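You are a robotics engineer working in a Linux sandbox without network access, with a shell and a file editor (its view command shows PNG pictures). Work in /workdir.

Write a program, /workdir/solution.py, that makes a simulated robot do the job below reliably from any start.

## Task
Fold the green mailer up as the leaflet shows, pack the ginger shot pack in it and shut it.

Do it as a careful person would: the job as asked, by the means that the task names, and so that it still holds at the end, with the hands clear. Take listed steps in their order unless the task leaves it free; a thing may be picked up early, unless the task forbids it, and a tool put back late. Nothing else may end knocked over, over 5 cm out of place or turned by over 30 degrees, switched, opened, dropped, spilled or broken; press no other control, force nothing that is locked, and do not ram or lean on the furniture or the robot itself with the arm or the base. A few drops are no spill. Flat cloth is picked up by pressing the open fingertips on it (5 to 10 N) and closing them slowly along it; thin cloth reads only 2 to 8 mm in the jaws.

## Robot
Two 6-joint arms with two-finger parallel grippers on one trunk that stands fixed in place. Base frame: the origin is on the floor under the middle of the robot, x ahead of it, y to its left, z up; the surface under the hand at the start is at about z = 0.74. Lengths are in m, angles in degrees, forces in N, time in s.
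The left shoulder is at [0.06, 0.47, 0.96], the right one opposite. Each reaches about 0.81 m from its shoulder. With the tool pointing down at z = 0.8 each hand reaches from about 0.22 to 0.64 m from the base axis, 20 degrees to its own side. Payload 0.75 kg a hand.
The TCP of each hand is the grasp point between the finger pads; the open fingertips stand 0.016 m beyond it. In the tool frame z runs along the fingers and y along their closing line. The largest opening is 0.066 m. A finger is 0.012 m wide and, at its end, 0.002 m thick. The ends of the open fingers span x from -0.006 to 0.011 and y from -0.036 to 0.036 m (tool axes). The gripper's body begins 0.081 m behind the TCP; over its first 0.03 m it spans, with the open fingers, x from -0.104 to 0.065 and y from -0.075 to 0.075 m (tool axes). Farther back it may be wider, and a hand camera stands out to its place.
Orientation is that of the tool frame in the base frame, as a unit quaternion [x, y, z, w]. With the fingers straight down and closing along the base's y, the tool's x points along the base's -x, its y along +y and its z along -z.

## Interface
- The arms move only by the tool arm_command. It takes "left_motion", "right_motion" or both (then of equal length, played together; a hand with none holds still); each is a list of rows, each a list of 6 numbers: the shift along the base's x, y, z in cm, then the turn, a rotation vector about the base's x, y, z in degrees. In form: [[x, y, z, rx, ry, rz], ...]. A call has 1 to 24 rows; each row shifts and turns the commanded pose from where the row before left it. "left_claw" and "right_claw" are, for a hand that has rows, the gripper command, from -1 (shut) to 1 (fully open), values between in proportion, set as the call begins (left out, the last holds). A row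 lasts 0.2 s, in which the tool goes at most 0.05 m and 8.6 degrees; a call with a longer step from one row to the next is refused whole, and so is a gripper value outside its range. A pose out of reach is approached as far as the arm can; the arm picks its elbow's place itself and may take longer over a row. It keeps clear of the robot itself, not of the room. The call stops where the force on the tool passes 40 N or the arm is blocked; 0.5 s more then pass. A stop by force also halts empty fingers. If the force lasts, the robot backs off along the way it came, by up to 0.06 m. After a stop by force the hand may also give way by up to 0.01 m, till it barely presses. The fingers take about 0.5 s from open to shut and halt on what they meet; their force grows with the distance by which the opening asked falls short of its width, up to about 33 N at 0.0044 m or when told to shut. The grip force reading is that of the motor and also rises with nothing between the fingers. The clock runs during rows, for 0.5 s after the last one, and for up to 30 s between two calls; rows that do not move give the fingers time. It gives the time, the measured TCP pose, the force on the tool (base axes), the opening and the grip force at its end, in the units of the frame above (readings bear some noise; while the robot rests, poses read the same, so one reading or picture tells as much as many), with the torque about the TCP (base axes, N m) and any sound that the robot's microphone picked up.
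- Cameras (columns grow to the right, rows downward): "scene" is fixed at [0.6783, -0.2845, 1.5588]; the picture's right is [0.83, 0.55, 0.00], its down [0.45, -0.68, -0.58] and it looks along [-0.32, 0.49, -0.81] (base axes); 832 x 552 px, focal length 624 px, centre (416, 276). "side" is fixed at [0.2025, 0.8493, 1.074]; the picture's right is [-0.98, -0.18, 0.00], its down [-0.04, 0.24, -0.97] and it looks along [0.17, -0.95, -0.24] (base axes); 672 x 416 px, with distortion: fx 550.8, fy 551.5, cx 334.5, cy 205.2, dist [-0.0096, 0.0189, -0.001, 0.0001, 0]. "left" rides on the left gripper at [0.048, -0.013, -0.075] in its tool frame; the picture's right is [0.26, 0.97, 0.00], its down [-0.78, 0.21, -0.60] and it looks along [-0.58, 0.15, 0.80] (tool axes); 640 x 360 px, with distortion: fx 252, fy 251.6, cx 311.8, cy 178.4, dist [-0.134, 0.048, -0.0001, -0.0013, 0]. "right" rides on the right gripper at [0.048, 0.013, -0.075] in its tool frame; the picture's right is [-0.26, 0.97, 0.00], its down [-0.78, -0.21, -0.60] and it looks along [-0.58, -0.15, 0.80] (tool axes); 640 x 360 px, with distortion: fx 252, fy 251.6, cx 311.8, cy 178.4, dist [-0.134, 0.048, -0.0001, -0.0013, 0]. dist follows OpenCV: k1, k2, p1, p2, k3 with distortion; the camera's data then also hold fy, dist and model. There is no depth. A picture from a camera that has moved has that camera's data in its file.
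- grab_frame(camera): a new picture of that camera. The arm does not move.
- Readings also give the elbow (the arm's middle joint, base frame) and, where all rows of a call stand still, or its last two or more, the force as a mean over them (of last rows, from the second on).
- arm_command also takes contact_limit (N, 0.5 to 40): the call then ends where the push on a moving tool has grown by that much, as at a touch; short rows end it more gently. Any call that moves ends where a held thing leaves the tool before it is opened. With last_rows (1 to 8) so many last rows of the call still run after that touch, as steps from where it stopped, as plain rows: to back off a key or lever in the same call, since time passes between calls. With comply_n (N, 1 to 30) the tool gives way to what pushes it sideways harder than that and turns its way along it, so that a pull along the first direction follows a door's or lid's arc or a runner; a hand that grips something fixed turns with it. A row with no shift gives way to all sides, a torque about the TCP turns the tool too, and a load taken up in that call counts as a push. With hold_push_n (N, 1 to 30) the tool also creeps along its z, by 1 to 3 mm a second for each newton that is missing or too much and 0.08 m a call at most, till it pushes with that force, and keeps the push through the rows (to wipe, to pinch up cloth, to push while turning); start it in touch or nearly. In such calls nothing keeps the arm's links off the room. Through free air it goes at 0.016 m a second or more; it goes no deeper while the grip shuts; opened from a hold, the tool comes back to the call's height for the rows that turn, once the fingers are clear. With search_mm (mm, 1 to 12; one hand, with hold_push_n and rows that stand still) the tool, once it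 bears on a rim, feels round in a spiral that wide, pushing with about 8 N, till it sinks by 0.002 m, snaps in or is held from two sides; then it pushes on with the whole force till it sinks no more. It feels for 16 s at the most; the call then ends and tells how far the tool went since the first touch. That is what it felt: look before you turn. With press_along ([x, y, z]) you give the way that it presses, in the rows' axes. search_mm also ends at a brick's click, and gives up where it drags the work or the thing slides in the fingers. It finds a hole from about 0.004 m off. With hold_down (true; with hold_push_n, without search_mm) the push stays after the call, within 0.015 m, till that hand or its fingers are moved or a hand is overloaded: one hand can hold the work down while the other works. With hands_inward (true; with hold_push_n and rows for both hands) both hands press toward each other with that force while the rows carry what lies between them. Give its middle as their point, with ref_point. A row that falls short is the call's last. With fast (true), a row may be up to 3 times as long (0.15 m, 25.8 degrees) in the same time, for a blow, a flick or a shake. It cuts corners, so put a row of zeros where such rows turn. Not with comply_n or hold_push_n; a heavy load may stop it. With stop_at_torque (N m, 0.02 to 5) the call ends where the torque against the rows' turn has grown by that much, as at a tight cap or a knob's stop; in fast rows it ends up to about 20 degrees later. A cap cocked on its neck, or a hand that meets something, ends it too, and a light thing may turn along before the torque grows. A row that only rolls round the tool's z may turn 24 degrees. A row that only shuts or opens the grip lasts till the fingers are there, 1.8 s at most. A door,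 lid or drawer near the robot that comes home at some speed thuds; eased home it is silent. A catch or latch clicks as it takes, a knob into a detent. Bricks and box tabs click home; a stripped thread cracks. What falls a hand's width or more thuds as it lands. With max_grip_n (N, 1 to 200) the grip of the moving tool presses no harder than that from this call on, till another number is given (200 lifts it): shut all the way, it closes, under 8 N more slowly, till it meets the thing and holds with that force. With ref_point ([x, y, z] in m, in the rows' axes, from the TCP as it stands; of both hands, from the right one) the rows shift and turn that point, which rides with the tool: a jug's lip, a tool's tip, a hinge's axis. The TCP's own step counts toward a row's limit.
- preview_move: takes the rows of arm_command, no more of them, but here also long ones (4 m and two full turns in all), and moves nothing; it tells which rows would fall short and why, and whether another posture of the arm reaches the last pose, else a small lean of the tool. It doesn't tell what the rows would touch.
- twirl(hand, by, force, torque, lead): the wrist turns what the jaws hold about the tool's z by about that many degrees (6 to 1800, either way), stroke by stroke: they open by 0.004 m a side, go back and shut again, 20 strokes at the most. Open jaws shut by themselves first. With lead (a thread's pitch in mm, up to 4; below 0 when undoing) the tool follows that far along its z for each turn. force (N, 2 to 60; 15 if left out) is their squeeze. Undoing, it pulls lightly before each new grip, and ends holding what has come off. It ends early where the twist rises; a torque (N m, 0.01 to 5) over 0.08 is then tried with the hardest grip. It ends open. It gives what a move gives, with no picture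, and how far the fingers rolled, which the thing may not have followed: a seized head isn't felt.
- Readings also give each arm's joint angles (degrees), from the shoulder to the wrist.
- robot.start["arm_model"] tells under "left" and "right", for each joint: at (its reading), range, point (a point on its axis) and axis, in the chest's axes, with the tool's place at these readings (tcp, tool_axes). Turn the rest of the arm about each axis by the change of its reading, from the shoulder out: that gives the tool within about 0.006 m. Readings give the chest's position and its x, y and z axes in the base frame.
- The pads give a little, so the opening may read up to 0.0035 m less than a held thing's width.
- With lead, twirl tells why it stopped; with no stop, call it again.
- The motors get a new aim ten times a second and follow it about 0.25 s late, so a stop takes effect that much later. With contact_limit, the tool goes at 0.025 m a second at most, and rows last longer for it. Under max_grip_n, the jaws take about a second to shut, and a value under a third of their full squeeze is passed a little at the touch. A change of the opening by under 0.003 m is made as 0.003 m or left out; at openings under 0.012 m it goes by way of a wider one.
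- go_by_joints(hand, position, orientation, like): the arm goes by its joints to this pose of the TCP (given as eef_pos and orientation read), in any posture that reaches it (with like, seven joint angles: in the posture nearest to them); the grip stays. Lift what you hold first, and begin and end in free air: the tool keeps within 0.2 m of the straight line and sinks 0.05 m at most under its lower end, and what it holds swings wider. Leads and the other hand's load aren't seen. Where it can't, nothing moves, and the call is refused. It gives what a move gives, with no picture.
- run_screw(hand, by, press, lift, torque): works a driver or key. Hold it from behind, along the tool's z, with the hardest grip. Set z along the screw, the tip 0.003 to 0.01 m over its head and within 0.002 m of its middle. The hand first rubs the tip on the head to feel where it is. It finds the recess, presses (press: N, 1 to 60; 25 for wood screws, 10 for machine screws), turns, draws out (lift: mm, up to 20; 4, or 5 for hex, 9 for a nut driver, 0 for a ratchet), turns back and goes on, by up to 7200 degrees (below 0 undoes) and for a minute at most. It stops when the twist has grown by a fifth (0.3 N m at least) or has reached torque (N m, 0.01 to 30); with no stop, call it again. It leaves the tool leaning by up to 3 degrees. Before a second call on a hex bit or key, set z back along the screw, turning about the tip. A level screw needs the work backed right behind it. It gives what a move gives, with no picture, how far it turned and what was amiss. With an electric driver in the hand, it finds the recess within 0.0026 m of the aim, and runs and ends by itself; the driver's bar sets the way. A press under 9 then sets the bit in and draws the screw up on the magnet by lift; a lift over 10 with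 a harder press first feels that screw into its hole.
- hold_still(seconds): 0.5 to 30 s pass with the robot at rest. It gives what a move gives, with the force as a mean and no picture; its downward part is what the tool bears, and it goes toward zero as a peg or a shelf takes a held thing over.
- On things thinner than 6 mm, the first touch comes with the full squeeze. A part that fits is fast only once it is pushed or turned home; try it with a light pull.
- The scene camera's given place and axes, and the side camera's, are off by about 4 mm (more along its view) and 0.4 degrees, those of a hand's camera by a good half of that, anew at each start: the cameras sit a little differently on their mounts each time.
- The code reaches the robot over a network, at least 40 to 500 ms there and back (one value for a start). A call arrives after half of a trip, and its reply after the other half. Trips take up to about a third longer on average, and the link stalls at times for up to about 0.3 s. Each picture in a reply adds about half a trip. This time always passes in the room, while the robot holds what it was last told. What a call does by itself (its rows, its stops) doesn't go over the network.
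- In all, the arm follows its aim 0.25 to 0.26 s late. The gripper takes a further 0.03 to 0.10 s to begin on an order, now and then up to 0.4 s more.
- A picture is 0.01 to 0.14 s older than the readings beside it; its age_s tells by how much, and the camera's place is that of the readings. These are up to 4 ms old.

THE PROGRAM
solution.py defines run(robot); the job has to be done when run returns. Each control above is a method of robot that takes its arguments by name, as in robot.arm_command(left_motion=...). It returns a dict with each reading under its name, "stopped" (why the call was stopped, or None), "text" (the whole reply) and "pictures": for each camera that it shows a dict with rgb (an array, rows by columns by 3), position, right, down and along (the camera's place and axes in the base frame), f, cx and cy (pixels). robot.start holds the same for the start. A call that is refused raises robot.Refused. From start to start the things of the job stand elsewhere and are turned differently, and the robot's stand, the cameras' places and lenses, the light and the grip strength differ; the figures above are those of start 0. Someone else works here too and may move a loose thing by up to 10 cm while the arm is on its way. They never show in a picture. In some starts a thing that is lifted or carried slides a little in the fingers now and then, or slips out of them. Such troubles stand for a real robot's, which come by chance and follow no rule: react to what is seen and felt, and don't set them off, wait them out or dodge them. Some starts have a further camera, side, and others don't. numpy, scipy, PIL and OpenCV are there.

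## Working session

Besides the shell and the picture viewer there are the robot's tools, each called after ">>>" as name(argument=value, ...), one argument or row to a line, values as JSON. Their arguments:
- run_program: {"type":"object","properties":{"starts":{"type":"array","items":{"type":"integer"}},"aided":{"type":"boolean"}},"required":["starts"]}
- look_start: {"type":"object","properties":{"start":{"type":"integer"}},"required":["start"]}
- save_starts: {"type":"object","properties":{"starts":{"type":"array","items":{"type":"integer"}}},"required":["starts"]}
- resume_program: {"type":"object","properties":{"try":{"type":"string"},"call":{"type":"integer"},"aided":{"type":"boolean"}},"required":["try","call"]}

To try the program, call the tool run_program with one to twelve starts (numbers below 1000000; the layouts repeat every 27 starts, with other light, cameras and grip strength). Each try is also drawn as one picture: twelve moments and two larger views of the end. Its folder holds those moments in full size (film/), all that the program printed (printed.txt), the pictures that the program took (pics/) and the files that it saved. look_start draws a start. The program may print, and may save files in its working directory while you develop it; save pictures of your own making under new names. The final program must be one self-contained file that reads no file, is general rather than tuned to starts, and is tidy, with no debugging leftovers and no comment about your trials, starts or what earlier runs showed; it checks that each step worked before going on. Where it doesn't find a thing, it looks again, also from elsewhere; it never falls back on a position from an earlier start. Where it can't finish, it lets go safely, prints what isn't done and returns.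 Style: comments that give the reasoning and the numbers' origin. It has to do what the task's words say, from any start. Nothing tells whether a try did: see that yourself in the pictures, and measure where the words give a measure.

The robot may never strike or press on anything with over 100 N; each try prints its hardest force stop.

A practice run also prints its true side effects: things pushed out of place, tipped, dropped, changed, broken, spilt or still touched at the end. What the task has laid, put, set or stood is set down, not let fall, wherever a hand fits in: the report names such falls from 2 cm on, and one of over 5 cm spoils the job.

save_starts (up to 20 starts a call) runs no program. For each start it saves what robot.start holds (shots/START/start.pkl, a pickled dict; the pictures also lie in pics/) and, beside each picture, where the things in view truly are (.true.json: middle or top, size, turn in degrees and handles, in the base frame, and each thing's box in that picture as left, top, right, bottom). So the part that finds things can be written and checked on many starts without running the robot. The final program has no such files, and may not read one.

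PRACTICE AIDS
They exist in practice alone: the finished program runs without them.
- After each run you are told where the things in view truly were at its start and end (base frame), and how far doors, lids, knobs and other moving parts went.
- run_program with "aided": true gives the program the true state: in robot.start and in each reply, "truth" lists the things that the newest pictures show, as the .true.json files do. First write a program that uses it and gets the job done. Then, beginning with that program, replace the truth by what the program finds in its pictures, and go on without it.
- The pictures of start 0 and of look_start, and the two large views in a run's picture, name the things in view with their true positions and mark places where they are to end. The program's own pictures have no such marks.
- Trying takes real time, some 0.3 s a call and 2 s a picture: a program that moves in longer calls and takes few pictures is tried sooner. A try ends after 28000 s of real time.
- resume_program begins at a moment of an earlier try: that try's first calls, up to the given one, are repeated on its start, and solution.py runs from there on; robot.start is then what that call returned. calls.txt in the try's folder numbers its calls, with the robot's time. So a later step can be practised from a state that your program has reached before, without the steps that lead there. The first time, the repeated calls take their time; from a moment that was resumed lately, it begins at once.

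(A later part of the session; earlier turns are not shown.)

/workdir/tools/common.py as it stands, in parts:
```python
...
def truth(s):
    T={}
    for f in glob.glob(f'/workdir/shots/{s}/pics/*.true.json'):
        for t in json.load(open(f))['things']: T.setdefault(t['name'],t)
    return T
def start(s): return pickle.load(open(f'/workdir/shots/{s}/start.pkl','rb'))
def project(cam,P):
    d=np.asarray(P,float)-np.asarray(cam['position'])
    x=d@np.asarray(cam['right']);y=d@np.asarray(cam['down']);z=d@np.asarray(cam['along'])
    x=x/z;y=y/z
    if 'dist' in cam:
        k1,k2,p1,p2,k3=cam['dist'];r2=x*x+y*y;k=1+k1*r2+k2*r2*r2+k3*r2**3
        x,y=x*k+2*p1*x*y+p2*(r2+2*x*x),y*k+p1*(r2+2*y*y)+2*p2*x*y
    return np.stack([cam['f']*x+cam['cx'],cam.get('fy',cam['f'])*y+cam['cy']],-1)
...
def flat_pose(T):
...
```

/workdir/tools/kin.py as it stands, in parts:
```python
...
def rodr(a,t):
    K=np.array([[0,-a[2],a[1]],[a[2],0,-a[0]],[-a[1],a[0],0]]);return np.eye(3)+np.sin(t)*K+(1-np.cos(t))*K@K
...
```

View /workdir/view/a.png

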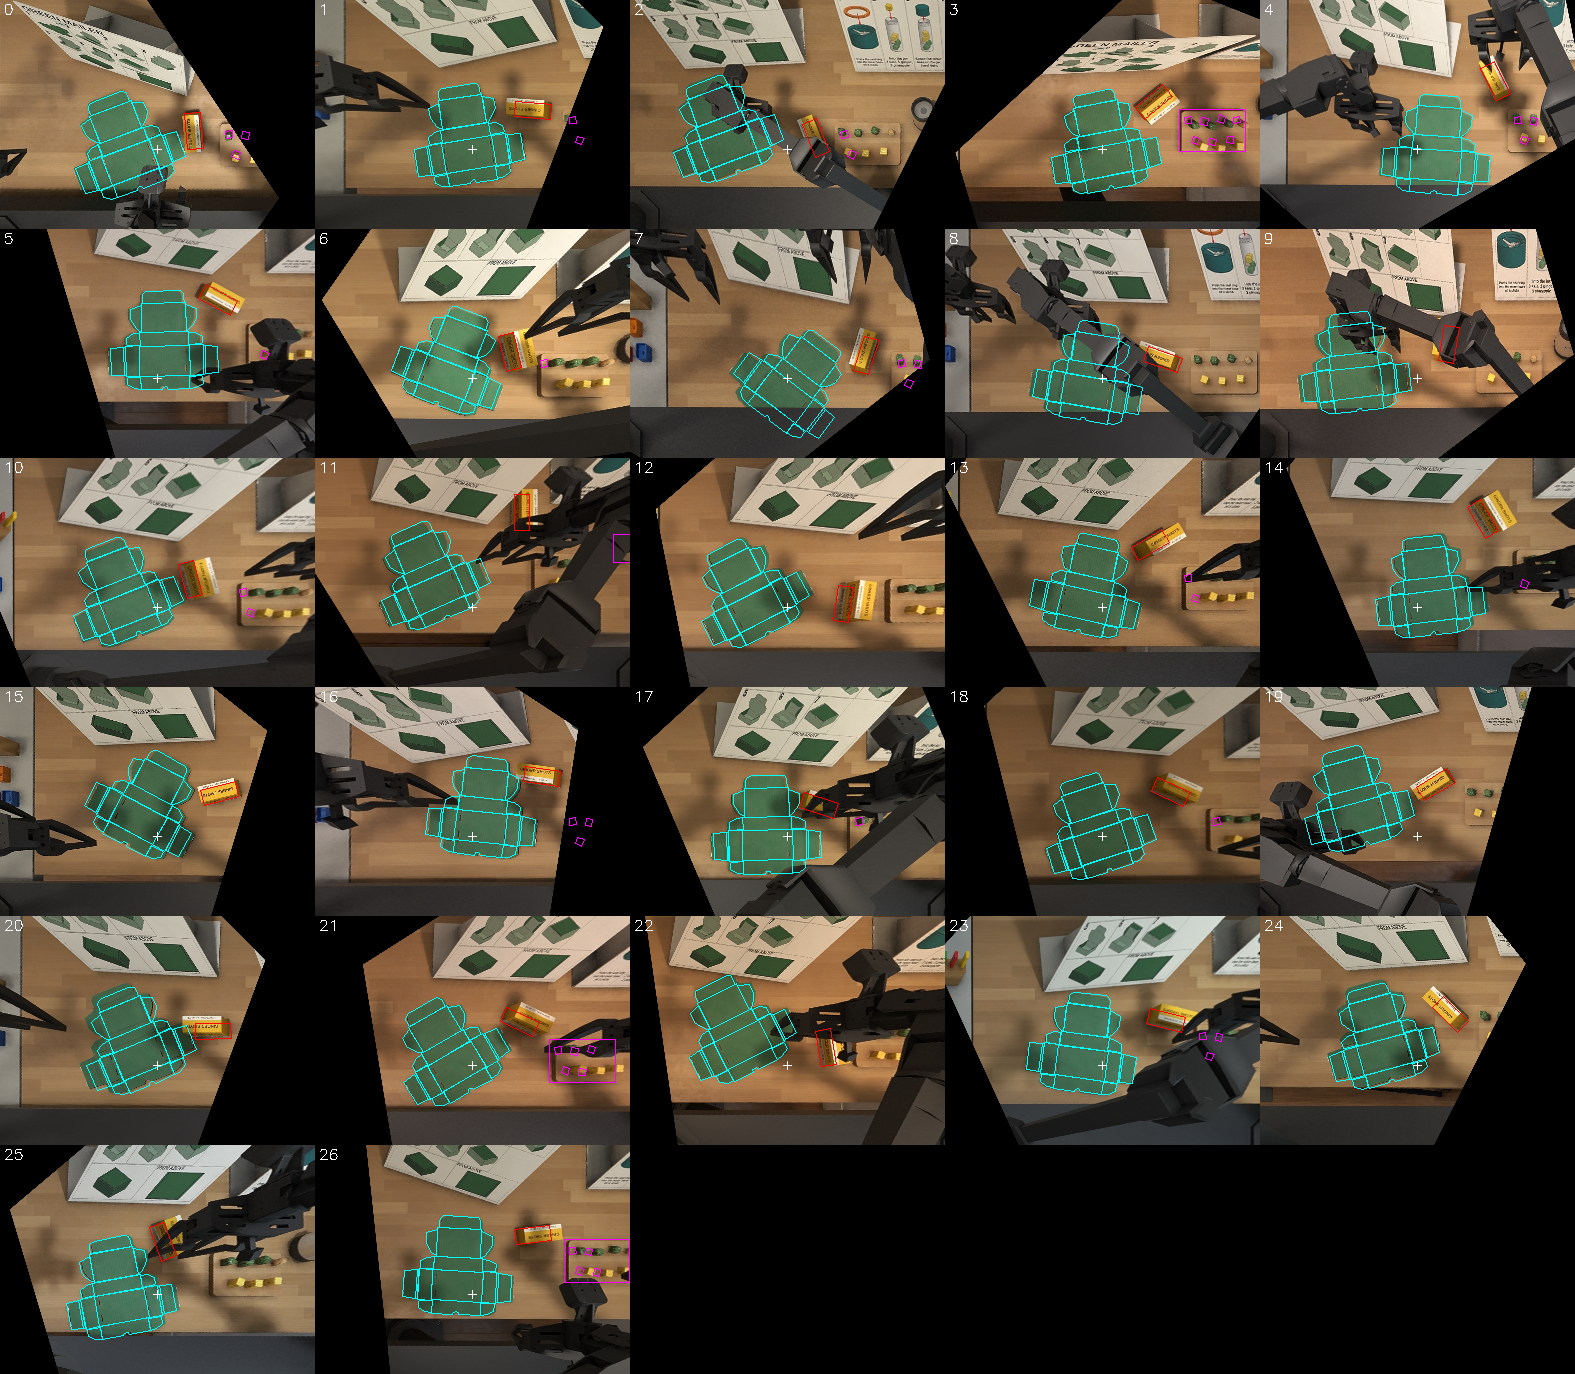

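```bash
cd /workdir/tools; for f in model.py common.py flatfit.py cal_an2.py kin.py dry.py prep.sh sol.sh chk.sh lg.sh last.sh crop.py layouts.py; do echo "#### $f"; cat $f; done; cat ../solution.py; ls ../runs
```

```text
#### model.py
import numpy as np, cv2
from kin import rodr
def _sym(half): return half+[(x,-y) for x,y in half[::-1]]
PANELS={}  # name: (parent, pivot, axis, outline)  flat coordinates in mm
PANELS['base']=(None,(0,0),(0,0),_sym([(52.5,88.2),(-52.5,88.2)]))
PANELS['front']=('base',(-52.5,0),(0,1),_sym([(-52.5,85),(-100.3,85),(-100.3,10.5),(-92.8,7.5),(-89.8,0.01)]))
PANELS['back']=('base',(52.5,0),(0,-1),_sym([(100.6,85),(52.5,85)]))
PANELS['lid']=('back',(100.6,0),(0,-1),_sym([(202.3,77.2),(100.6,77.2)]))
PANELS['tuck']=('lid',(202.3,0),(0,-1),_sym([(244.2,52),(242.7,60),(238.3,66.5),(232,70.8),(224,72.4),(202.3,72.4)]))
for n,s in(('L',1),('R',-1)):
    m=lambda P,sx=1:[(x*sx,y*s) for x,y in P]
    ear=[(98,85),(96,108.5),(81.7,132.6),(59,132.6),(56,129),(56,85)]
    PANELS['bear'+n]=('back',(0,85*s),(s,0),m(ear))
    PANELS['fear'+n]=('front',(0,85*s),(s,0),m(ear,-1))
    PANELS['outer'+n]=('base',(0,88.2*s),(s,0),m([(53.5,88.2),(53.5,136.2),(-53.5,136.2),(-53.5,88.2)]))
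    PANELS['top'+n]=('outer'+n,(0,136.2*s),(s,0),m([(50.3,136.2),(49.8,143.1),(-49.8,143.1),(-50.3,136.2)]))
    PANELS['inner'+n]=('top'+n,(0,143.1*s),(s,0),m([(49.8,143.1),(46.3,187.7),(-46.3,187.7),(-49.8,143.1)]))
    PANELS['wing'+n]=('lid',(0,77.2*s),(s,0),m([(194.7,77.2),(180.9,115.4),(146,115.4),(125.4,104),(112.7,94.6),(105.2,84.5),(102,77.2)]))
ZH=1.4
def frames(ang):
    F={}
    for k,(par,pv,ax,_) in PANELS.items():
        if par is None: F[k]=(np.eye(3),np.zeros(3));continue
        R0,t0=F[par];R=rodr((*ax,0),np.radians(ang.get(k,0)));c=np.array([*pv,ZH])
        F[k]=(R0@R,R0@(c-R@c)+t0)
    return F
def polys(ang,z=ZH):
    F=frames(ang);return {k:np.c_[np.array(v[3]),np.full(len(v[3]),z)]@F[k][0].T+F[k][1] for k,v in PANELS.items()}
TN={'front':'front wall','back':'back wall','lid':'lid','tuck':'tuck flap'}
for n,w in(('L','left'),('R','right')):
    TN.update({'bear'+n:w+' back ear','fear'+n:w+' front ear','outer'+n:w+' outer wall','top'+n:w+' wall top','inner'+n:w+' inner wall','wing'+n:w+' lid wing'})
def true_angles(things):
    T={t['name']:t for t in things};return {k:T['green mailer '+v]['now'] for k,v in TN.items() if 'green mailer '+v in T}
def draw(img,cam,c,th,ang,project,col=(255,255,0)):
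    R=rodr((0,0,1),th)
    for k,P in polys(ang).items():
        P=np.vstack([np.linspace(a,b,6) for a,b in zip(P,np.roll(P,-1,0))])/1000@R.T+np.r_[c[:2],.74]
        d=P-cam['position'];ok=(d@cam['along'])/np.linalg.norm(d,axis=1)>.5
        uv=project(cam,P)
        for i in range(len(P)-1):
            if ok[i] and ok[i+1]: cv2.line(img,tuple((uv[i]*8).astype(int).tolist()),tuple((uv[i+1]*8).astype(int).tolist()),col,1,cv2.LINE_AA,3)
#### common.py
import numpy as np, cv2, json, glob, pickle
def truth(s):
    T={}
    for f in glob.glob(f'/workdir/shots/{s}/pics/*.true.json'):
        for t in json.load(open(f))['things']: T.setdefault(t['name'],t)
    return T
def start(s): return pickle.load(open(f'/workdir/shots/{s}/start.pkl','rb'))
def project(cam,P):
    d=np.asarray(P,float)-np.asarray(cam['position'])
    x=d@np.asarray(cam['right']);y=d@np.asarray(cam['down']);z=d@np.asarray(cam['along'])
    x=x/z;y=y/z
    if 'dist' in cam:
        k1,k2,p1,p2,k3=cam['dist'];r2=x*x+y*y;k=1+k1*r2+k2*r2*r2+k3*r2**3
        x,y=x*k+2*p1*x*y+p2*(r2+2*x*x),y*k+p1*(r2+2*y*y)+2*p2*x*y
    return np.stack([cam['f']*x+cam['cx'],cam.get('fy',cam['f'])*y+cam['cy']],-1)
FLAT={'':(0,0),' back wall':(76.5,0),' front wall':(-76.5,0),' lid':(151.5,0),' tuck flap':(222.9,0)}
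for n,sg in(('left',1),('right',-1)):
    FLAT.update({f' {n} back ear':(75.2,107.5*sg),f' {n} front ear':(-75.2,107.5*sg),f' {n} inner wall':(0,166.6*sg),f' {n} lid wing':(152.8,94.1*sg),f' {n} outer wall':(0,112.4*sg),f' {n} wall top':(0,139.8*sg)})
def flat_pose(T):
    A=[];B=[]
    for k,v in FLAT.items():
        if 'green mailer'+k in T: A.append(np.array(v)/1000);B.append(T['green mailer'+k]['centre'][:2])
    A=np.array(A);B=np.array(B);a=A-A.mean(0);b=B-B.mean(0)
    th=np.arctan2((a[:,0]*b[:,1]-a[:,1]*b[:,0]).sum(),(a*b).sum())
    R=np.array([[np.cos(th),-np.sin(th)],[np.sin(th),np.cos(th)]])
    return B.mean(0)-R@A.mean(0),th
#### flatfit.py
import numpy as np, cv2
from scipy.optimize import least_squares
from scipy.ndimage import map_coordinates, distance_transform_edt
from scipy.spatial.transform import Rotation as Rot
from model import *
RES=.25;X0,Y0=-200,-300
def make_sdf():
    im=np.zeros((int(560/RES),int(600/RES)),np.uint8)
    for k,v in PANELS.items():
        P=(np.array(v[3])-[X0,Y0])/RES;cv2.fillPoly(im,[np.round(P[:,::-1]*16).astype(np.int32)],1,cv2.LINE_8,4)
    for sx in(1,-1):
        for sy in(1,-1):
            P=(np.array([(16.5,78.7),(38.5,78.7),(38.5,84),(16.5,84)])*[sx,sy]-[X0,Y0])/RES;cv2.fillPoly(im,[np.round(P[:,::-1]*16).astype(np.int32)],0,cv2.LINE_8,4)
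    return (distance_transform_edt(im==0)-distance_transform_edt(im==1))*RES
SDF=make_sdf()
def sdf(P): return map_coordinates(SDF,((P[:,:2]-[X0,Y0])/RES).T,order=1,mode='nearest')
def edges(rgb,step=2):
    f=cv2.GaussianBlur(rgb.astype(np.float32),(0,0),.8)
    g=(f[...,1]-f[...,0])/(f[...,1]+f[...,0]+12)
    cs,_=cv2.findContours((g>.02).astype(np.uint8),cv2.RETR_LIST,cv2.CHAIN_APPROX_NONE)
    P=np.vstack([c[::step,0] for c in cs if len(c)>25]).astype(float)
    gs=cv2.GaussianBlur(g,(0,0),1.2);gx=cv2.Sobel(gs,cv2.CV_32F,1,0);gy=cv2.Sobel(gs,cv2.CV_32F,0,1)
    i=P[:,1].astype(int),P[:,0].astype(int);n=np.c_[gx[i],gy[i]];n/=np.linalg.norm(n,axis=1)[:,None]+1e-9
    t=np.arange(-4,4.1,.5);S=P[:,None]+n[:,None]*t[None,:,None]
    v=map_coordinates(g,[S[...,1],S[...,0]],order=1,mode='nearest')
    lo=v[:,:3].mean(1);hi=v[:,-3:].mean(1)
    ok=(lo<-.08)&(hi>.08)&(P>4).all(1)&(P[:,0]<rgb.shape[1]-5)&(P[:,1]<rgb.shape[0]-5)
    w=np.clip((v-lo[:,None])/(hi-lo+1e-9)[:,None],0,1);off=4.25-w.sum(1)*.5
    return (P+n*off[:,None])[ok],n[ok]
def rays(cam,uv):
    K=np.array([[cam['f'],0,cam['cx']],[0,cam.get('fy',cam['f']),cam['cy']],[0,0,1]])
    x=cv2.undistortPointsIter(uv[:,None].astype(float)+OFF,K,np.array(cam.get('dist',np.zeros(5)),float),None,None,(3,30,1e-8))[:,0]
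    return np.c_[x,np.ones(len(x))]
OFF=0.5
def camRt(cam): return Rot.from_matrix(np.column_stack([cam['right'],cam['down'],cam['along']])).as_matrix(),np.array(cam['position'])
def fitcam(cam,c,th,ztop=.743):
    uv,n=edges(cam['rgb']);r=rays(cam,uv);R0,t0=camRt(cam);B=rodr((0,0,1),th);c=np.r_[c[:2],ztop]
    def pts(x):
        R=Rot.from_rotvec(x[3:]).as_matrix()@R0;t=t0+x[:3];d=r@R.T;s=(ztop-t[2])/np.minimum(d[:,2],-1e-3)
        return (t+d*s[:,None]-c)@B*1000,s
    x=np.zeros(6)
    for gate,sc in((30,5),(12,2),(5,1),(3,.6)):
        P,s=pts(x);ok=np.abs(sdf(P))<gate;w=(.15/s)[ok]
        f=lambda x:np.r_[sdf(pts(x)[0][ok])*w,x[:3]/.01*sc,x[3:]/.06*sc]
        o=least_squares(f,x,loss='soft_l1' if gate>10 else 'cauchy',f_scale=sc,x_scale=[.01]*3+[.05]*3);x=o.x
    cov=np.linalg.inv(o.jac.T@o.jac)*.25
    return Rot.from_rotvec(x[3:]).as_matrix()@R0,t0+x[:3],ok.sum(),np.sqrt(np.mean(o.fun[:-6]**2)),cov,pts(x)[0][ok]
#### cal_an2.py
exec(open('tools/cal_an.py').read().split('for s in(26,16)')[0])
import copy
for s in(26,16):
  for h in('left','right'):
    K=Kin(start(s),h);D=[o for o in out if o['s']==s and o['h']==h]
    rec=pickle.load(open(f'runs/005_start{s}/rec.pkl','rb'))
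    for o in D:
        o['g']=grav(K,o['q']);o['dir']=K.ik(*o['cmd'],o['q'])-o['q']
        dR=o['R']@o['R0'].T;o['e']=np.r_[o['t']+dR@(o['p']-o['t0'])-o['p'],Rot.from_matrix(dR).as_rotvec()]
    md=np.mean([o['dir'] for o in D],0);qm=np.mean([o['q'] for o in D],0)
    def res(x,mode):
        r=[]
        for o in D:
            dq=x[:6].copy()
            if 'g' in mode: dq+=x[12:18]*o['g']
            if 's' in mode: dq+=x[18:24]*(o['q']-qm)
            if 'd' in mode: dq+=x[30:36]*(o['dir']-md)
            p0,R0=K.fk(o['q']);p1,R1=K.fk(o['q']+dq)
            if 'b' in mode:
                B=Rot.from_rotvec(x[27:30]).as_matrix();p1=B@(p1-[.35,0,.8])+[.35,0,.8]+x[24:27];R1=B@R1
            dR=R1@R0.T@o['T']@Rot.from_rotvec(x[9:12]).as_matrix()@o['T'].T
            e=np.r_[p1-p0+o['T']@x[6:9],Rot.from_matrix(dR).as_rotvec()]
            r.append(o['e']-e)
        return np.array(r)
    for mode in('b','s','d','bs','bg','bsdg'):
        f=lambda x:np.r_[(res(x,mode)/([.0005]*3+[.003]*3)).ravel(),x[:6]/.05,x[6:9]/.003,x[9:12]/.005,x[12:18]/.02,x[18:24]/.03,x[24:27]/.01,x[27:30]/.02,x[30:]/1]
        x=least_squares(f,np.zeros(36),loss='soft_l1').x;r=res(x,mode)
        print(s,h,mode,'rms',r[:,:3].std(0)*1000,np.degrees(r[:,3:].std(0)),'q',np.degrees(x[:6]),'mount',x[6:9]*1000,np.degrees(x[9:12]),*([x[24:27]*1000,np.degrees(x[27:30])] if mode=='b' else [x[18:24]*100] if mode=='s' else [x[30:]] if mode=='d' else []))
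#### kin.py
import numpy as np
from scipy.spatial.transform import Rotation as Rot
J=[0,1,3,4,5,6]
def rodr(a,t):
    K=np.array([[0,-a[2],a[1]],[a[2],0,-a[0]],[-a[1],a[0],0]]);return np.eye(3)+np.sin(t)*K+(1-np.cos(t))*K@K
class Kin:
    def __init__(s,start,h):
        m=start['arm_model'][h];c=np.array(start['chest position']);A=np.array(start['chest axes']).T
        s.q0=np.radians(np.array(m['at'])[J]);s.pt=np.array(m['point'])[J]@A.T+c;s.ax=np.array(m['axis'])[J]@A.T
        s.ax/=np.linalg.norm(s.ax,axis=1)[:,None]
        s.p0=A@np.array(m['tcp'])+c;s.R0=Rot.from_matrix(A@np.array(m['tool_axes']).T).as_matrix();s.lim=np.radians(np.array(m['range'])[J])
    def fk(s,q,full=False):
        R=np.eye(3);t=np.zeros(3);P=[];A=[]
        for i in range(6):
            P.append(R@s.pt[i]+t);A.append(R@s.ax[i])
            Ri=rodr(s.ax[i],q[i]-s.q0[i]);t=R@(s.pt[i]-Ri@s.pt[i])+t;R=R@Ri
        p=R@s.p0+t;Rt=R@s.R0
        if full:
            P=np.array(P);A=np.array(A);return p,Rt,np.vstack([np.cross(A,p-P).T,A.T]),P
        return p,Rt
    def ik(s,p,R,q=None,it=30):
        q=np.array(s.q0 if q is None else q)
        for i in range(it):
            a,B,Jm,_=s.fk(q,True);e=np.r_[p-a,Rot.from_matrix(R@B.T).as_rotvec()]
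            if np.abs(e).max()<1e-6: break
            d=np.linalg.solve(Jm.T@Jm+1e-5*np.eye(6),Jm.T@e);q=q+d*min(1,.4/np.abs(d).max())
        return q
def qread(r,h): return np.radians(np.array(r[h+'_joint angles'])[J])
def pread(r,h): return np.array(r[h+'_eef_pos']),Rot.from_quat(r[h+'_orientation']).as_matrix()
#### dry.py
import sys,os; sys.path.insert(0,'/workdir/tools');os.chdir('/tmp')
from seq import *
b=Bot(Fake(26),26,dry=True)
if os.environ.get('S'): exec(os.environ['S'])
try:
    for f in sys.argv[1:]: b.p('==',f);eval(f if '(' in f else f+'(b)')
finally: print(open('log.txt').read())
#### prep.sh
#!/bin/bash
# prep.sh "stages" run mark : dry-run from the saved state, then write solution.py
IFS=';' read -ra AR <<< "$1"
S="b.n,b.arm,b.c,b.th,b.ang=pickle.load(open('/workdir/runs/$2/state_$3.pkl','rb'))" /workdir/tools/chk.sh "${AR[@]}" | grep -v "^== b\.\(mark\|shot\|wait\|reloc\)"
/workdir/tools/sol.sh "$1" $2 $3
#### sol.sh
#!/bin/bash
# sol.sh "stages" [run mark]
st="None"; [ -n "$2" ] && st="pickle.load(open('/workdir/runs/$2/state_$3.pkl','rb'))" && (grep "MARK $3 " /workdir/runs/$2/log.txt; ls /workdir/runs/$2/state_$3.pkl)
cat > /workdir/solution.py <<F
import sys; sys.path.insert(0,'/workdir/tools')
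from seq import *
def run(robot):
    b=Bot(robot,26,$st)
    try: $1
    finally: b.save()
F
#### chk.sh
#!/bin/bash
python3 /workdir/tools/dry.py "$@" 2>&1 | cut -c1-130 | awk '/^==|Error|Far|File/{print;next}{for(i=1;i<NF;i++){if(($i=="hands"&&$(i+1)<22)||($i=="minx"&&$(i+1)<190)||($i=="reach"&&$(i+1)>565)||($i=="wrist"&&$(i+1)<15)||($i=="table"&&$(i+1)<15)||($i~/^[lr]:[a-zA-Z]*$/&&$(i+1)<8)){print;break}}}'
#### lg.sh
#!/bin/bash
/workdir/tools/last.sh ${1:-130} 0 | grep -vE "^[0-9]+ (over|low|off|near|seat|up|unhold|beside) .*\| [-0-9, ]*$" | sed -E 's/ F\([^)]*\)//g'
#### last.sh
#!/bin/bash
# show the newest run's log and a montage of its pictures
d=$(ls -dt /workdir/runs/*/ | head -1); echo $d; cut -c1-260 $d/log.txt | tail -${1:-80}; tail -5 $d/printed.txt | cut -c1-300
f=$(ls $d/pics/*.png | grep -v /000_ | tail -${2:-12}); [ -n "$f" ] && python3 /workdir/tools/montage.py /workdir/view/a.png ${3:-3} ${4:-0.75} $f
#### crop.py
# crop.py run scale cols names... : crops around the mailer's true centre
import sys,cv2,glob,json,numpy as np
sys.path.insert(0,'/workdir/tools')
from common import project
d=sorted(glob.glob(f'/workdir/runs/{sys.argv[1]}*'))[-1] if sys.argv[1]!='-' else sorted(glob.glob('/workdir/runs/*'))[-1]
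sc=float(sys.argv[2]);cols=int(sys.argv[3]);f=[x for x in sorted(glob.glob(d+'/pics/*.png')) if '/000_' not in x]
sel=sys.argv[4:]
f=[x for x in f if any(s in x.split('/')[-1] for s in sel)] if sel else f[-cols*2:]
T=[]
for x in f:
    im=cv2.imread(x);j=json.load(open(x[:-4]+'.json'))
    if 'side' in x or 'scene' in x:
        P=np.array([.36,.05,.79])-j['position'];z=P@j['along'];u=j['cx']+j['f']*(P@j['right'])/z;v=j['cy']+j['f']*(P@j['down'])/z
        s=sc*z/j['f']*900;im=cv2.warpAffine(im,np.array([[s,0,sc*200-u*s],[0,s,sc*150-v*s]]),(int(sc*400),int(sc*300)),flags=cv2.INTER_CUBIC)
    else: im=cv2.resize(im,(int(sc*400),int(sc*225)));im=cv2.copyMakeBorder(im,0,int(sc*300)-im.shape[0],0,0,0)
    im=np.clip(255*(im/255.)**.7,0,255).astype(np.uint8);cv2.putText(im,x.split('/')[-1],(2,12),0,.45,(0,255,255));T.append(im)
while len(T)%cols: T.append(T[0]*0)
cv2.imwrite('/workdir/view/a.png',np.vstack([np.hstack(T[i:i+cols]) for i in range(0,len(T),cols)]));print([x.split('/')[-1] for x in f])
#### layouts.py
import sys; sys.path.insert(0,'/workdir/tools')
from common import *
from model import *
def top(s,px=.0035):
    st=start(s);cam=st['pictures']['scene'];T=truth(s);c,th=flat_pose(T)
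    xs=np.arange(.85,.05,-px);ys=np.arange(.55,-.55,-px);X,Y=np.meshgrid(xs,ys,indexing='ij')
    uv=project(cam,np.stack([X,Y,X*0+.74],-1)).astype(np.float32);im=cv2.remap(cam['rgb'],uv[...,0],uv[...,1],cv2.INTER_AREA)[...,::-1].copy()
    f=lambda P:np.c_[(.55-P[:,1])/px,(.85-P[:,0])/px].round().astype(np.int32)
    R=rodr((0,0,1),th)
    for k,P in polys({}).items(): cv2.polylines(im,[f(P@R.T/1000+np.r_[c,0])],True,(255,255,0),1)
    for f_ in glob.glob(f'/workdir/shots/{s}/pics/*.true.json'):
      for t in json.load(open(f_))['things']:
        if 'mailer' in t['name'] and 'leaf' not in t['name'] or 'size' not in t or 'centre' not in t: continue
        P=np.array([[1,1,0],[1,-1,0],[-1,-1,0],[-1,1,0]])*np.array(t['size'])/2@rodr((0,0,1),np.radians(t['yaw'])).T+t['centre'];cv2.polylines(im,[f(P)],True,(0,0,255) if 'ginger shot pack'==t['name'] else (255,0,255),1)
    cv2.drawMarker(im,tuple(f(np.array([[.33,0]]))[0].tolist()),(255,255,255),0,8)
    cv2.putText(im,str(s),(3,14),0,.5,(255,255,255),1);return im
I=[top(s) for s in range(27)];I+=[I[0]*0]*3
cv2.imwrite('/workdir/view/a.png',np.vstack([np.hstack(I[i:i+5]) for i in range(0,30,5)]))
import sys; sys.path.insert(0,'/workdir/tools')
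from seq import *
def run(robot):
    b=Bot(robot,26,pickle.load(open('/workdir/runs/048_start26/state_g.pkl','rb')))
    try: b.relocate();top_hold(b,R_);wing(b,L);b.wait(5);let_go(b,L,50);top_off(b,R_);b.mark('j');b.relocate();top_hold(b,L);wing(b,R_);lean_on(b,R_,(0,0,-6));b.mark('k');tuck(b,L);let_go(b,R_,40);b.mark('l');b.relocate();stop(b,R_);shut(b,L);b.shot('side','scene')
    finally: b.save()
003_start0
004_start26
005_start16
005_start26
006_start26
007_start26
008_start26
009_start26
010_start26
011_start26
012_start26
013_start26
014_start26
015_start26
016_start26
017_start26
018_start26
019_start26
020_start26
021_start26
022_start26
023_start26
024_start26
025_start26
026_start26
027_start26
028_start26
029_start26
030_start26
031_start26
032_start26
033_start26
034_start26
035_start26
036_start26
037_start26
038_start26
039_start26
040_start26
041_start26
042_start26
043_start26
044_start26
045_start26
046_start26
047_start26
048_start26
049_start26
050_start26
051_start26
052_start26
```

```bash
cd /workdir; python3 - <<'E'
import sys;sys.path.insert(0,'tools')
import common,numpy as np
for s in range(27):
    T=common.truth(s);m=T['green mailer'];p=T.get('ginger shot pack')
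    c,th=common.flat_pose(m)[:2] if 0 else (m['centre'],m['yaw']+90)
    st=common.start(s)
    o=[k for k in T if k not in('green mailer','ginger shot pack')]
    print(s,np.round(np.array(c[:2])*1000),round((th+180)%360-180),'pack',np.round(np.array(p['centre'][:2])*1000) if p else None,p and p['yaw'],list(st['pictures']),np.round(st['pictures']['scene']['position'],2), np.round(st['chest position'],3), np.round(st['left_eef_pos'],2),np.round(st['right_eef_pos'],2))
E
cat shots/26/pics/000_scene.true.json | head -c 3000
```

```text
0 [283.  94.] 20 pack [ 393. -127.] 5.0 ['scene', 'right', 'left', 'side'] [ 0.68 -0.28  1.56] [-0.   -0.    0.96] [0.44 0.26 1.01] [ 0.34 -0.11  0.98]
1 [311.  12.] 9 pack [ 465. -211.] 86.0 ['scene', 'right', 'left', 'side'] [ 0.23 -0.72  1.38] [0.   0.   0.96] [0.35 0.07 1.04] [ 0.37 -0.2   1.03]
2 [340. 206.] 21 pack [368. -99.] -158.0 ['scene', 'right', 'left', 'side'] [-0.04 -0.69  2.18] [-0.   -0.    0.96] [0.4  0.44 0.98] [ 0.35 -0.03  0.97]
3 [289. -12.] 11 pack [ 495. -179.] -51.0 ['scene', 'right', 'left', 'side'] [0.81 0.35 1.43] [-0.   -0.    0.96] [0.29 0.04 1.04] [ 0.44 -0.31  1.02]
4 [274. -63.] -4 pack [ 568. -273.] 27.0 ['scene', 'right', 'left', 'side'] [-0.09 -0.33  1.64] [0.   0.   0.96] [0.29 0.01 0.94] [ 0.41 -0.32  1.02]
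5 [391. -25.] 1 pack [ 603. -212.] -118.0 ['scene', 'right', 'left', 'side'] [0.4  0.55 1.5 ] [0.   0.   0.96] [0.35 0.06 1.01] [ 0.34 -0.24  1.04]
6 [333.  93.] -21 pack [ 421. -131.] -167.0 ['scene', 'right', 'left', 'side'] [0.09 0.68 1.32] [-0.    0.    0.96] [0.32 0.14 1.  ] [ 0.34 -0.09  0.99]
7 [267.  12.] -37 pack [ 409. -276.] 163.0 ['scene', 'right', 'left', 'side'] [-0.19 -0.41  1.47] [-0.    0.    0.96] [0.35 0.05 0.98] [ 0.39 -0.29  1.  ]
8 [281.  52.] -10 pack [ 394. -210.] 71.0 ['scene', 'right', 'left', 'side'] [-0.27 -0.86  2.07] [-0.   -0.    0.96] [0.4  0.14 0.98] [ 0.32 -0.15  1.02]
9 [314. 214.] 6 pack [ 448. -110.] -9.0 ['scene', 'right', 'left', 'side'] [-0.29 -0.35  1.78] [0.   0.   0.96] [0.38 0.44 1.  ] [0.29 0.01 0.95]
10 [326. 103.] 22 pack [ 427. -116.] 15.0 ['scene', 'right', 'left', 'side'] [0.09 1.02 1.55] [ 0.   -0.    0.96] [0.32 0.15 1.05] [ 0.34 -0.09  0.99]
11 [383. 127.] 23 pack [ 661. -173.] 0.0 ['scene', 'right', 'left', 'side'] [0.03 0.91 1.62] [-0.   -0.    0.96] [0.36 0.22 1.02] [ 0.35 -0.68  0.99]
12 [324. 113.] 27 pack [ 340. -195.] 172.0 ['scene', 'right', 'left', 'side'] [0.2  0.73 1.3 ] [ 0.   -0.    0.96] [0.38 0.24 1.05] [ 0.28 -0.07  1.05]
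13 [339.  64.] -13 pack [ 548. -167.] -60.0 ['scene', 'right', 'left', 'side'] [0.18 0.72 1.4 ] [ 0.   -0.    0.96] [0.32 0.15 1.06] [ 0.31 -0.16  1.05]
14 [332. -45.] 7 pack [ 639. -229.] -149.0 ['scene', 'right', 'left', 'side'] [0.24 0.69 1.42] [ 0.   -0.    0.96] [0.34 0.1  0.98] [ 0.32 -0.26  1.08]
15 [388.  69.] -28 pack [ 480. -217.] 104.0 ['scene', 'right', 'left', 'side'] [ 0.23 -0.59  1.41] [-0.    0.    0.96] [0.34 0.11 1.  ] [ 0.27 -0.11  1.07]
16 [362. -28.] -6 pack [ 538. -243.] -98.0 ['scene', 'right', 'left', 'side'] [ 0.27 -0.74  1.33] [ 0.   -0.    0.96] [0.34 0.09 1.  ] [ 0.37 -0.24  1.  ]
17 [297.  70.] 1 pack [ 436. -109.] 72.0 ['scene', 'right', 'left', 'side'] [0.17 0.59 1.47] [ 0.   -0.    0.96] [0.32 0.15 1.03] [ 0.34 -0.08  1.02]
18 [302.   6.] 18 pack [ 485. -238.] 65.0 ['scene', 'right', 'left', 'side'] [0.29 0.63 1.35] [-0.   -0.    0.96] [0.28 0.06 1.06] [ 0.34 -0.24  1.07]
19 [396. 204.] 15 pack [509. -64.] 122.0 ['scene', 'right', 'left', 'side'] [ 0.24 -0.65  1.74] [-0.   -0.    0.96] [0.34 0.24 1.05] [ 0.29 -0.05  1.07]
20 [356.  56.] 22 pack [ 449. -194.] 91.0 ['scene', 'right', 'left', 'side'] [ 0.2  -0.67  1.3 ] [ 0.   -0.    0.96] [0.33 0.14 1.03] [ 0.33 -0.13  1.02]
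21 [325.  56.] 30 pack [ 481. -165.] 65.0 ['scene', 'right', 'left', 'side'] [0.24 0.67 1.39] [-0.    0.    0.96] [0.31 0.17 1.07] [ 0.37 -0.19  0.97]
22 [400. 157.] 27 pack [ 391. -134.] -171.0 ['scene', 'right', 'left', 'side'] [0.35 0.71 1.49] [ 0.   -0.    0.96] [0.4  0.27 1.03] [ 0.29 -0.04  1.06]
23 [337.  75.] -8 pack [ 486. -222.] -104.0 ['scene', 'right', 'left', 'side'] [0.01 0.86 1.6 ] [0.   0.   0.96] [0.27 0.11 1.07] [ 0.38 -0.18  1.01]
24 [367. 115.] 16 pack [ 508. -115.] 46.0 ['scene', 'right', 'left', 'side'] [ 0.16 -0.59  1.32] [ 0.   -0.    0.96] [0.37 0.18 1.  ] [ 0.28 -0.06  1.05]
25 [284. 126.] 10 pack [513. -18.] 21.0 ['scene', 'right', 'left', 'side'] [0.15 0.79 1.36] [ 0.   -0.    0.96] [0.35 0.28 0.98] [ 0.35 -0.05  1.01]
26 [358.  54.] -3 pack [ 537. -212.] 97.0 ['scene', 'right', 'left', 'side'] [0.4  0.52 1.62] [-0.   -0.    0.96] [0.28 0.08 1.07] [ 0.4  -0.23  1.02]
{"time_s": 0.0, "things": [{"name": "green mailer", "centre": [0.358, 0.054, 0.741], "size": [0.176, 0.105, 0.003], "yaw": -93.0, "tilt": 0, "foot_top_z": [0.74, 0.743], "box": [432, 307, 516, 422]}, {"name": "ginger shot pack", "centre": [0.537, -0.212, 0.758], "size": [0.125, 0.054, 0.036], "yaw": 97.0, "tilt": 0, "foot_top_z": [0.74, 0.776], "box": [363, 175, 397, 244]}, {"name": "green mailer inside", "top": [0.362, 0.054, 0.743], "size": [0.132, 0.078], "yaw": -93.0}, {"name": "kale wad", "centre": [0.481, -0.35, 0.764], "size": [0.023, 0.023, 0.023], "yaw": -85.0, "tilt": 0, "foot_top_z": [0.752, 0.775], "box": [415, 144, 429, 160]}, {"name": "pineapple cube", "centre": [0.41, -0.375, 0.764], "size": [0.023, 0.023, 0.023], "yaw": -111.0, "tilt": 0, "foot_top_z": [0.752, 0.775], "box": [454, 135, 470, 155]}, {"name": "green mailer right inner wall", "centre": [0.35, -0.112, 0.741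], "handles": [[0.349, -0.128, 0.741]], "moves": "turns", "axis": [-1.0, 0.05, 0.0], "pivot": [0.351, -0.089, 0.741], "now": 0.0, "shut_open": [90.0, 0.0], "box": [455, 255, 516, 286]}, {"name": "green mailer right wall top", "centre": [0.351, -0.085, 0.741], "moves": "turns", "axis": [-1.0, 0.05, 0.0], "pivot": [0.352, -0.082, 0.741], "now": 0.0, "shut_open": [90.0, 0.0], "box": [454, 279, 516, 290]}, {"name": "kale wad", "centre": [0.477, -0.407, 0.764], "size": [0.023, 0.023, 0.023], "yaw": -98.0, "tilt": 0, "foot_top_z": [0.752, 0.775], "box": [420, 122, 434, 138]}, {"name": "pineapple cube", "centre": [0.405, -0.435, 0.764], "size": [0.023, 0.023, 0.023], "yaw": -97.0, "tilt": 0, "foot_top_z": [0.752, 0.775], "box": [459, 114, 474, 132]}, {"name": "green mailer right back ear", "centre": [0.428, -0.057, 0.741], "handles": [[0.423, -0.074, 0.741]], "moves": "turns", "axis": [-1.0, 0.05, 0.0], "pivot": [0.431, -0.034, 0.741], "now": 0.0, "shut_open": [90.0, 0.0], "box": [420, 281, 450, 308]}, {"name": "green mailer right outer wall", "centre": [0.353, -0.058, 0.741], "moves": "turns", "axis": [-1.0, 0.05, 0.0], "pivot": [0.354, -0.034, 0.741], "now": 0.0, "shut_open": [90.0, 0.0], "box": [448, 281, 519, 315]}, {"name": "green mailer front wall", "centre": [0.282, 0.058, 0.741], "moves": "turns", "axis": [0.05, 1.0, 0.0], "pivot": [0.306, 0.057, 0.741], "now": 0.0, "shut_open": [90.0, 0.0], "box": [507, 317, 547, 425]}, {"name": "small chopping board", "centre": [0.445, -0.435, 0.746], "size": [0.23, 0.15, 0.012], "yaw": -90.0, "tilt": 0, "foot_top_z": [0.74, 0.752], "box": [400, 85, 487, 177]}, {"name": "green mailer left front ear", "centre": [0.288, 0.165, 0.741], "handles": [[0.293, 0.183, 0.741]], "moves": "turns", "axis": [1.0, -0.05, 0.0], "pivot": [0.285, 0.143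, 0.741], "now": -0.0, "shut_open": [90.0, 0.0], "box": [507, 420, 540, 456]}, {"name": "green mailer right lid wing", "centre": [0.506, -0.047, 0.741], "handles": [[0.517, -0.061, 0.741]], "moves": "turns", "axis": [-1.0, 0.05, 0.0], "pivot": [0.504, -0.03, 0.741], "now": 0.0, "shut_open": [90.0, 0.0
```

```bash
cd /workdir; cat > /tmp/pk.py <<'E'
import sys;sys.path.insert(0,'tools')
from common import *
T=[]
for s in range(27):
    st=start(s);p=truth(s)['ginger shot pack']
    for c in('scene','right'):
        cam=st['pictures'][c];P=np.array(p['centre']);z=(P-cam['position'])@cam['along'];u,v=project(cam,P)
        if z<.05 or not(0<u<cam['rgb'].shape[1] and 0<v<cam['rgb'].shape[0]): continue
        k=z/cam['f']*700;im=cv2.warpAffine(cam['rgb'][...,::-1],np.array([[k,0,75-u*k],[0,k,65-v*k]]),(150,130),flags=cv2.INTER_CUBIC).copy()
        cv2.putText(im,f'{s}{c[0]}',(2,12),0,.45,(0,255,255));T.append(im)
while len(T)%10:T.append(T[0]*0)
cv2.imwrite('view/a.png',np.vstack([np.hstack(T[i:i+10]) for i in range(0,len(T),10)]))
E
python3 /tmp/pk.py; python3 - <<'E'
import pickle,glob
for d in sorted(glob.glob('/workdir/runs/*')):
    try: r=pickle.load(open(d+'/rec.pkl','rb'))
    except Exception as e: continue
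    c=[x.get('cam') for x in r if x.get('kind')=='pic']
    print(d[-11:],{k:c.count(k) for k in set(c)},end='; ')
E
```

```text
004_start26 {'left': 2, 'side': 14, 'scene': 1, 'right': 14}; 005_start16 {'left': 22, 'side': 11, 'scene': 1, 'right': 22}; 005_start26 {'left': 22, 'side': 11, 'scene': 1, 'right': 22}; 006_start26 {'left': 3, 'side': 2}; 007_start26 {}; 008_start26 {'left': 3, 'side': 3}; 009_start26 {'left': 2, 'side': 2}; 010_start26 {'left': 1, 'side': 1}; 011_start26 {'left': 1, 'side': 1}; 012_start26 {}; 013_start26 {'scene': 3, 'side': 5}; 014_start26 {'side': 2}; 015_start26 {}; 016_start26 {}; 017_start26 {'side': 2}; 018_start26 {'side': 2}; 019_start26 {'scene': 3, 'side': 3}; 020_start26 {'scene': 1, 'side': 3}; 021_start26 {'scene': 1, 'side': 2}; 022_start26 {'side': 2}; 023_start26 {'side': 7}; 024_start26 {'side': 4}; 025_start26 {}; 026_start26 {'side': 4}; 027_start26 {}; 028_start26 {}; 029_start26 {'side': 2}; 030_start26 {}; 031_start26 {'scene': 2, 'side': 2}; 032_start26 {'scene': 1, 'side': 1}; 033_start26 {'scene': 1, 'side': 1}; 034_start26 {'scene': 2, 'side': 2}; 035_start26 {'scene': 4, 'side': 4}; 036_start26 {'scene': 4, 'side': 4}; 037_start26 {'scene': 2, 'side': 2}; 038_start26 {'scene': 2, 'side': 2}; 039_start26 {'scene': 2, 'side': 2}; 040_start26 {'scene': 1, 'side': 1}; 041_start26 {'scene': 1, 'side': 1}; 042_start26 {'scene': 1, 'side': 1}; 043_start26 {}; 044_start26 {'scene': 1, 'side': 1}; 045_start26 {}; 046_start26 {}; 047_start26 {'scene': 1, 'side': 1}; 048_start26 {'scene': 1, 'side': 1}; 049_start26 {'scene': 1, 'side': 1}; 050_start26 {'scene': 1, 'side': 1}; 051_start26 {'scene': 1, 'side': 1}; 052_start26 {'scene': 1, 'side': 1}; 
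```

View /workdir/view/a.png

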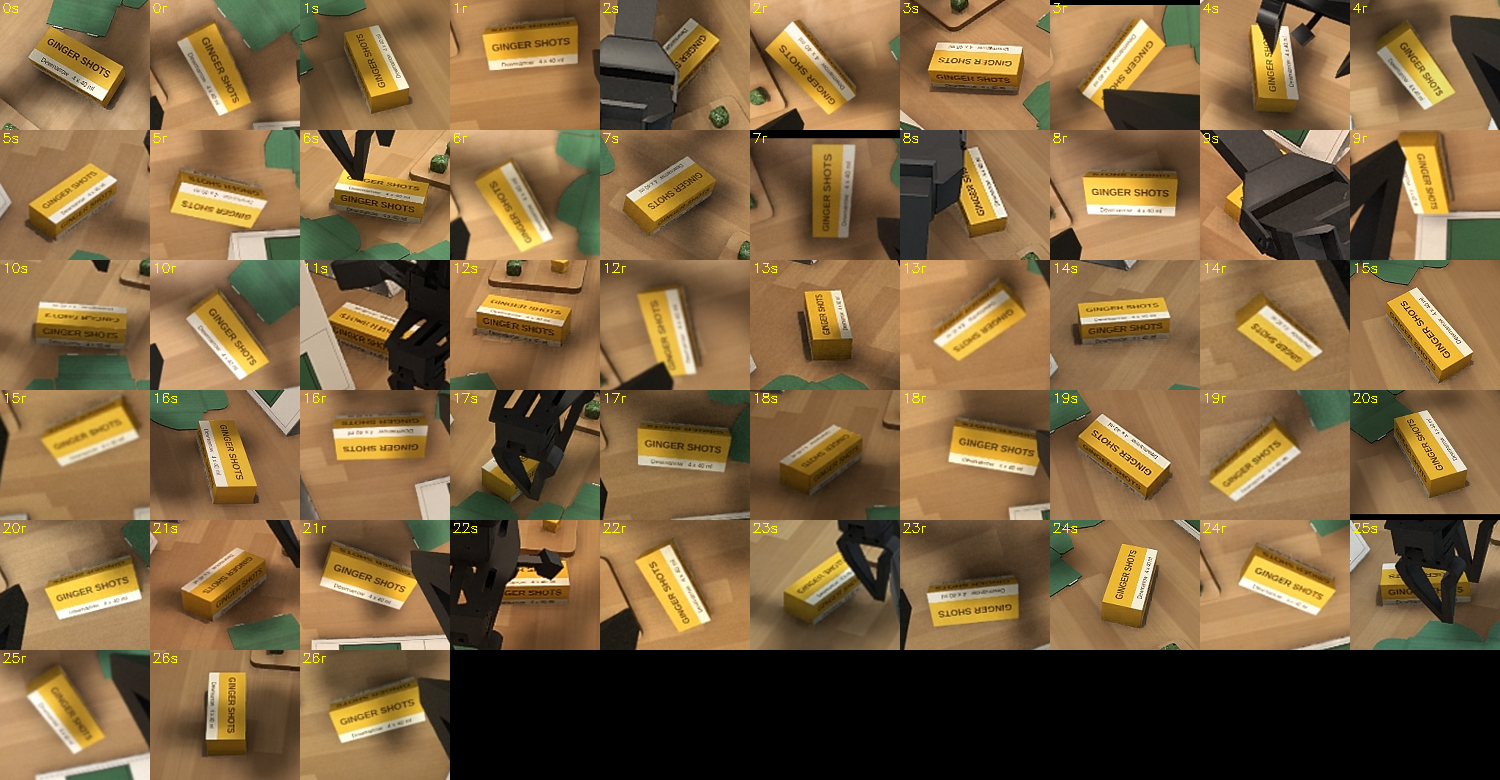

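```bash
cd /workdir; cat > /tmp/col.py <<'E'
import sys;sys.path.insert(0,'tools')
from common import *
from model import *
rng=np.random.default_rng(0)
im=np.zeros((700,900,3),np.uint8);im2=im.copy()
def samp(cam,P):
    d=P-cam['position'];ok=d@cam['along']/np.linalg.norm(d,axis=1)>.5;uv=project(cam,P[ok]).astype(int);H,W=cam['rgb'].shape[:2]
    uv=uv[(uv>=0).all(1)&(uv[:,0]<W)&(uv[:,1]<H)];return cv2.GaussianBlur(cam['rgb'].astype(np.float32),(0,0),1)[uv[:,1],uv[:,0]]
f=lambda c:np.c_[np.log((c[:,1]+6)/(c[:,0]+6)),np.log((c[:,2]+6)/(c[:,1]+6))]
for s in range(29):
    st=start(s);T=truth(s);p=T['ginger shot pack'];c,th=flat_pose(T)
    for k in('scene','right','left'):
        cam=st['pictures'][k]
        card=samp(cam,(rng.uniform([-60,-60,3],[180,60,3],(200,3))/1000)@rodr((0,0,1),th).T+[*c,.74])
        tab=samp(cam,(rng.uniform([130,150,0],[200,250,0],(200,3))/1000*np.c_[np.ones(200),rng.choice([1,-1],200),np.ones(200)])@rodr((0,0,1),th).T+[*c,.74])
        pk=samp(cam,(rng.uniform([-62,-27,-18],[62,27,18],(200,3))/1000)@rodr((0,0,1),np.radians(p['yaw'])).T+p['centre'])
        if len(tab)<30: continue
        m=np.median(f(tab[f(tab)[:,0]<-.12]),0)
        for v,col in((tab,(255,120,0)),(card,(0,255,0)),(pk,(0,255,255))):
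            for I,o in((im,0),(im2,m-[-.35,-.4])):
                for a,b in f(v)-o if len(v) else []: cv2.circle(I,(int(450+a*400),int(150-b*220)),0,col,-1)
for I in(im,im2):
    for a in np.arange(-1,1.1,.2): cv2.line(I,(int(450+a*400),0),(int(450+a*400),700),(60,60,60));cv2.putText(I,f'{a:.1f}',(int(450+a*400),690),0,.4,(255,255,255))
    for b in np.arange(-2.4,.7,.2): cv2.line(I,(0,int(150-b*220)),(900,int(150-b*220)),(60,60,60));cv2.putText(I,f'{b:.1f}',(0,int(150-b*220)),0,.4,(255,255,255))
cv2.imwrite('view/a.png',np.hstack([im,im2]))
E
python3 /tmp/col.py
```

```text
(no output)
```

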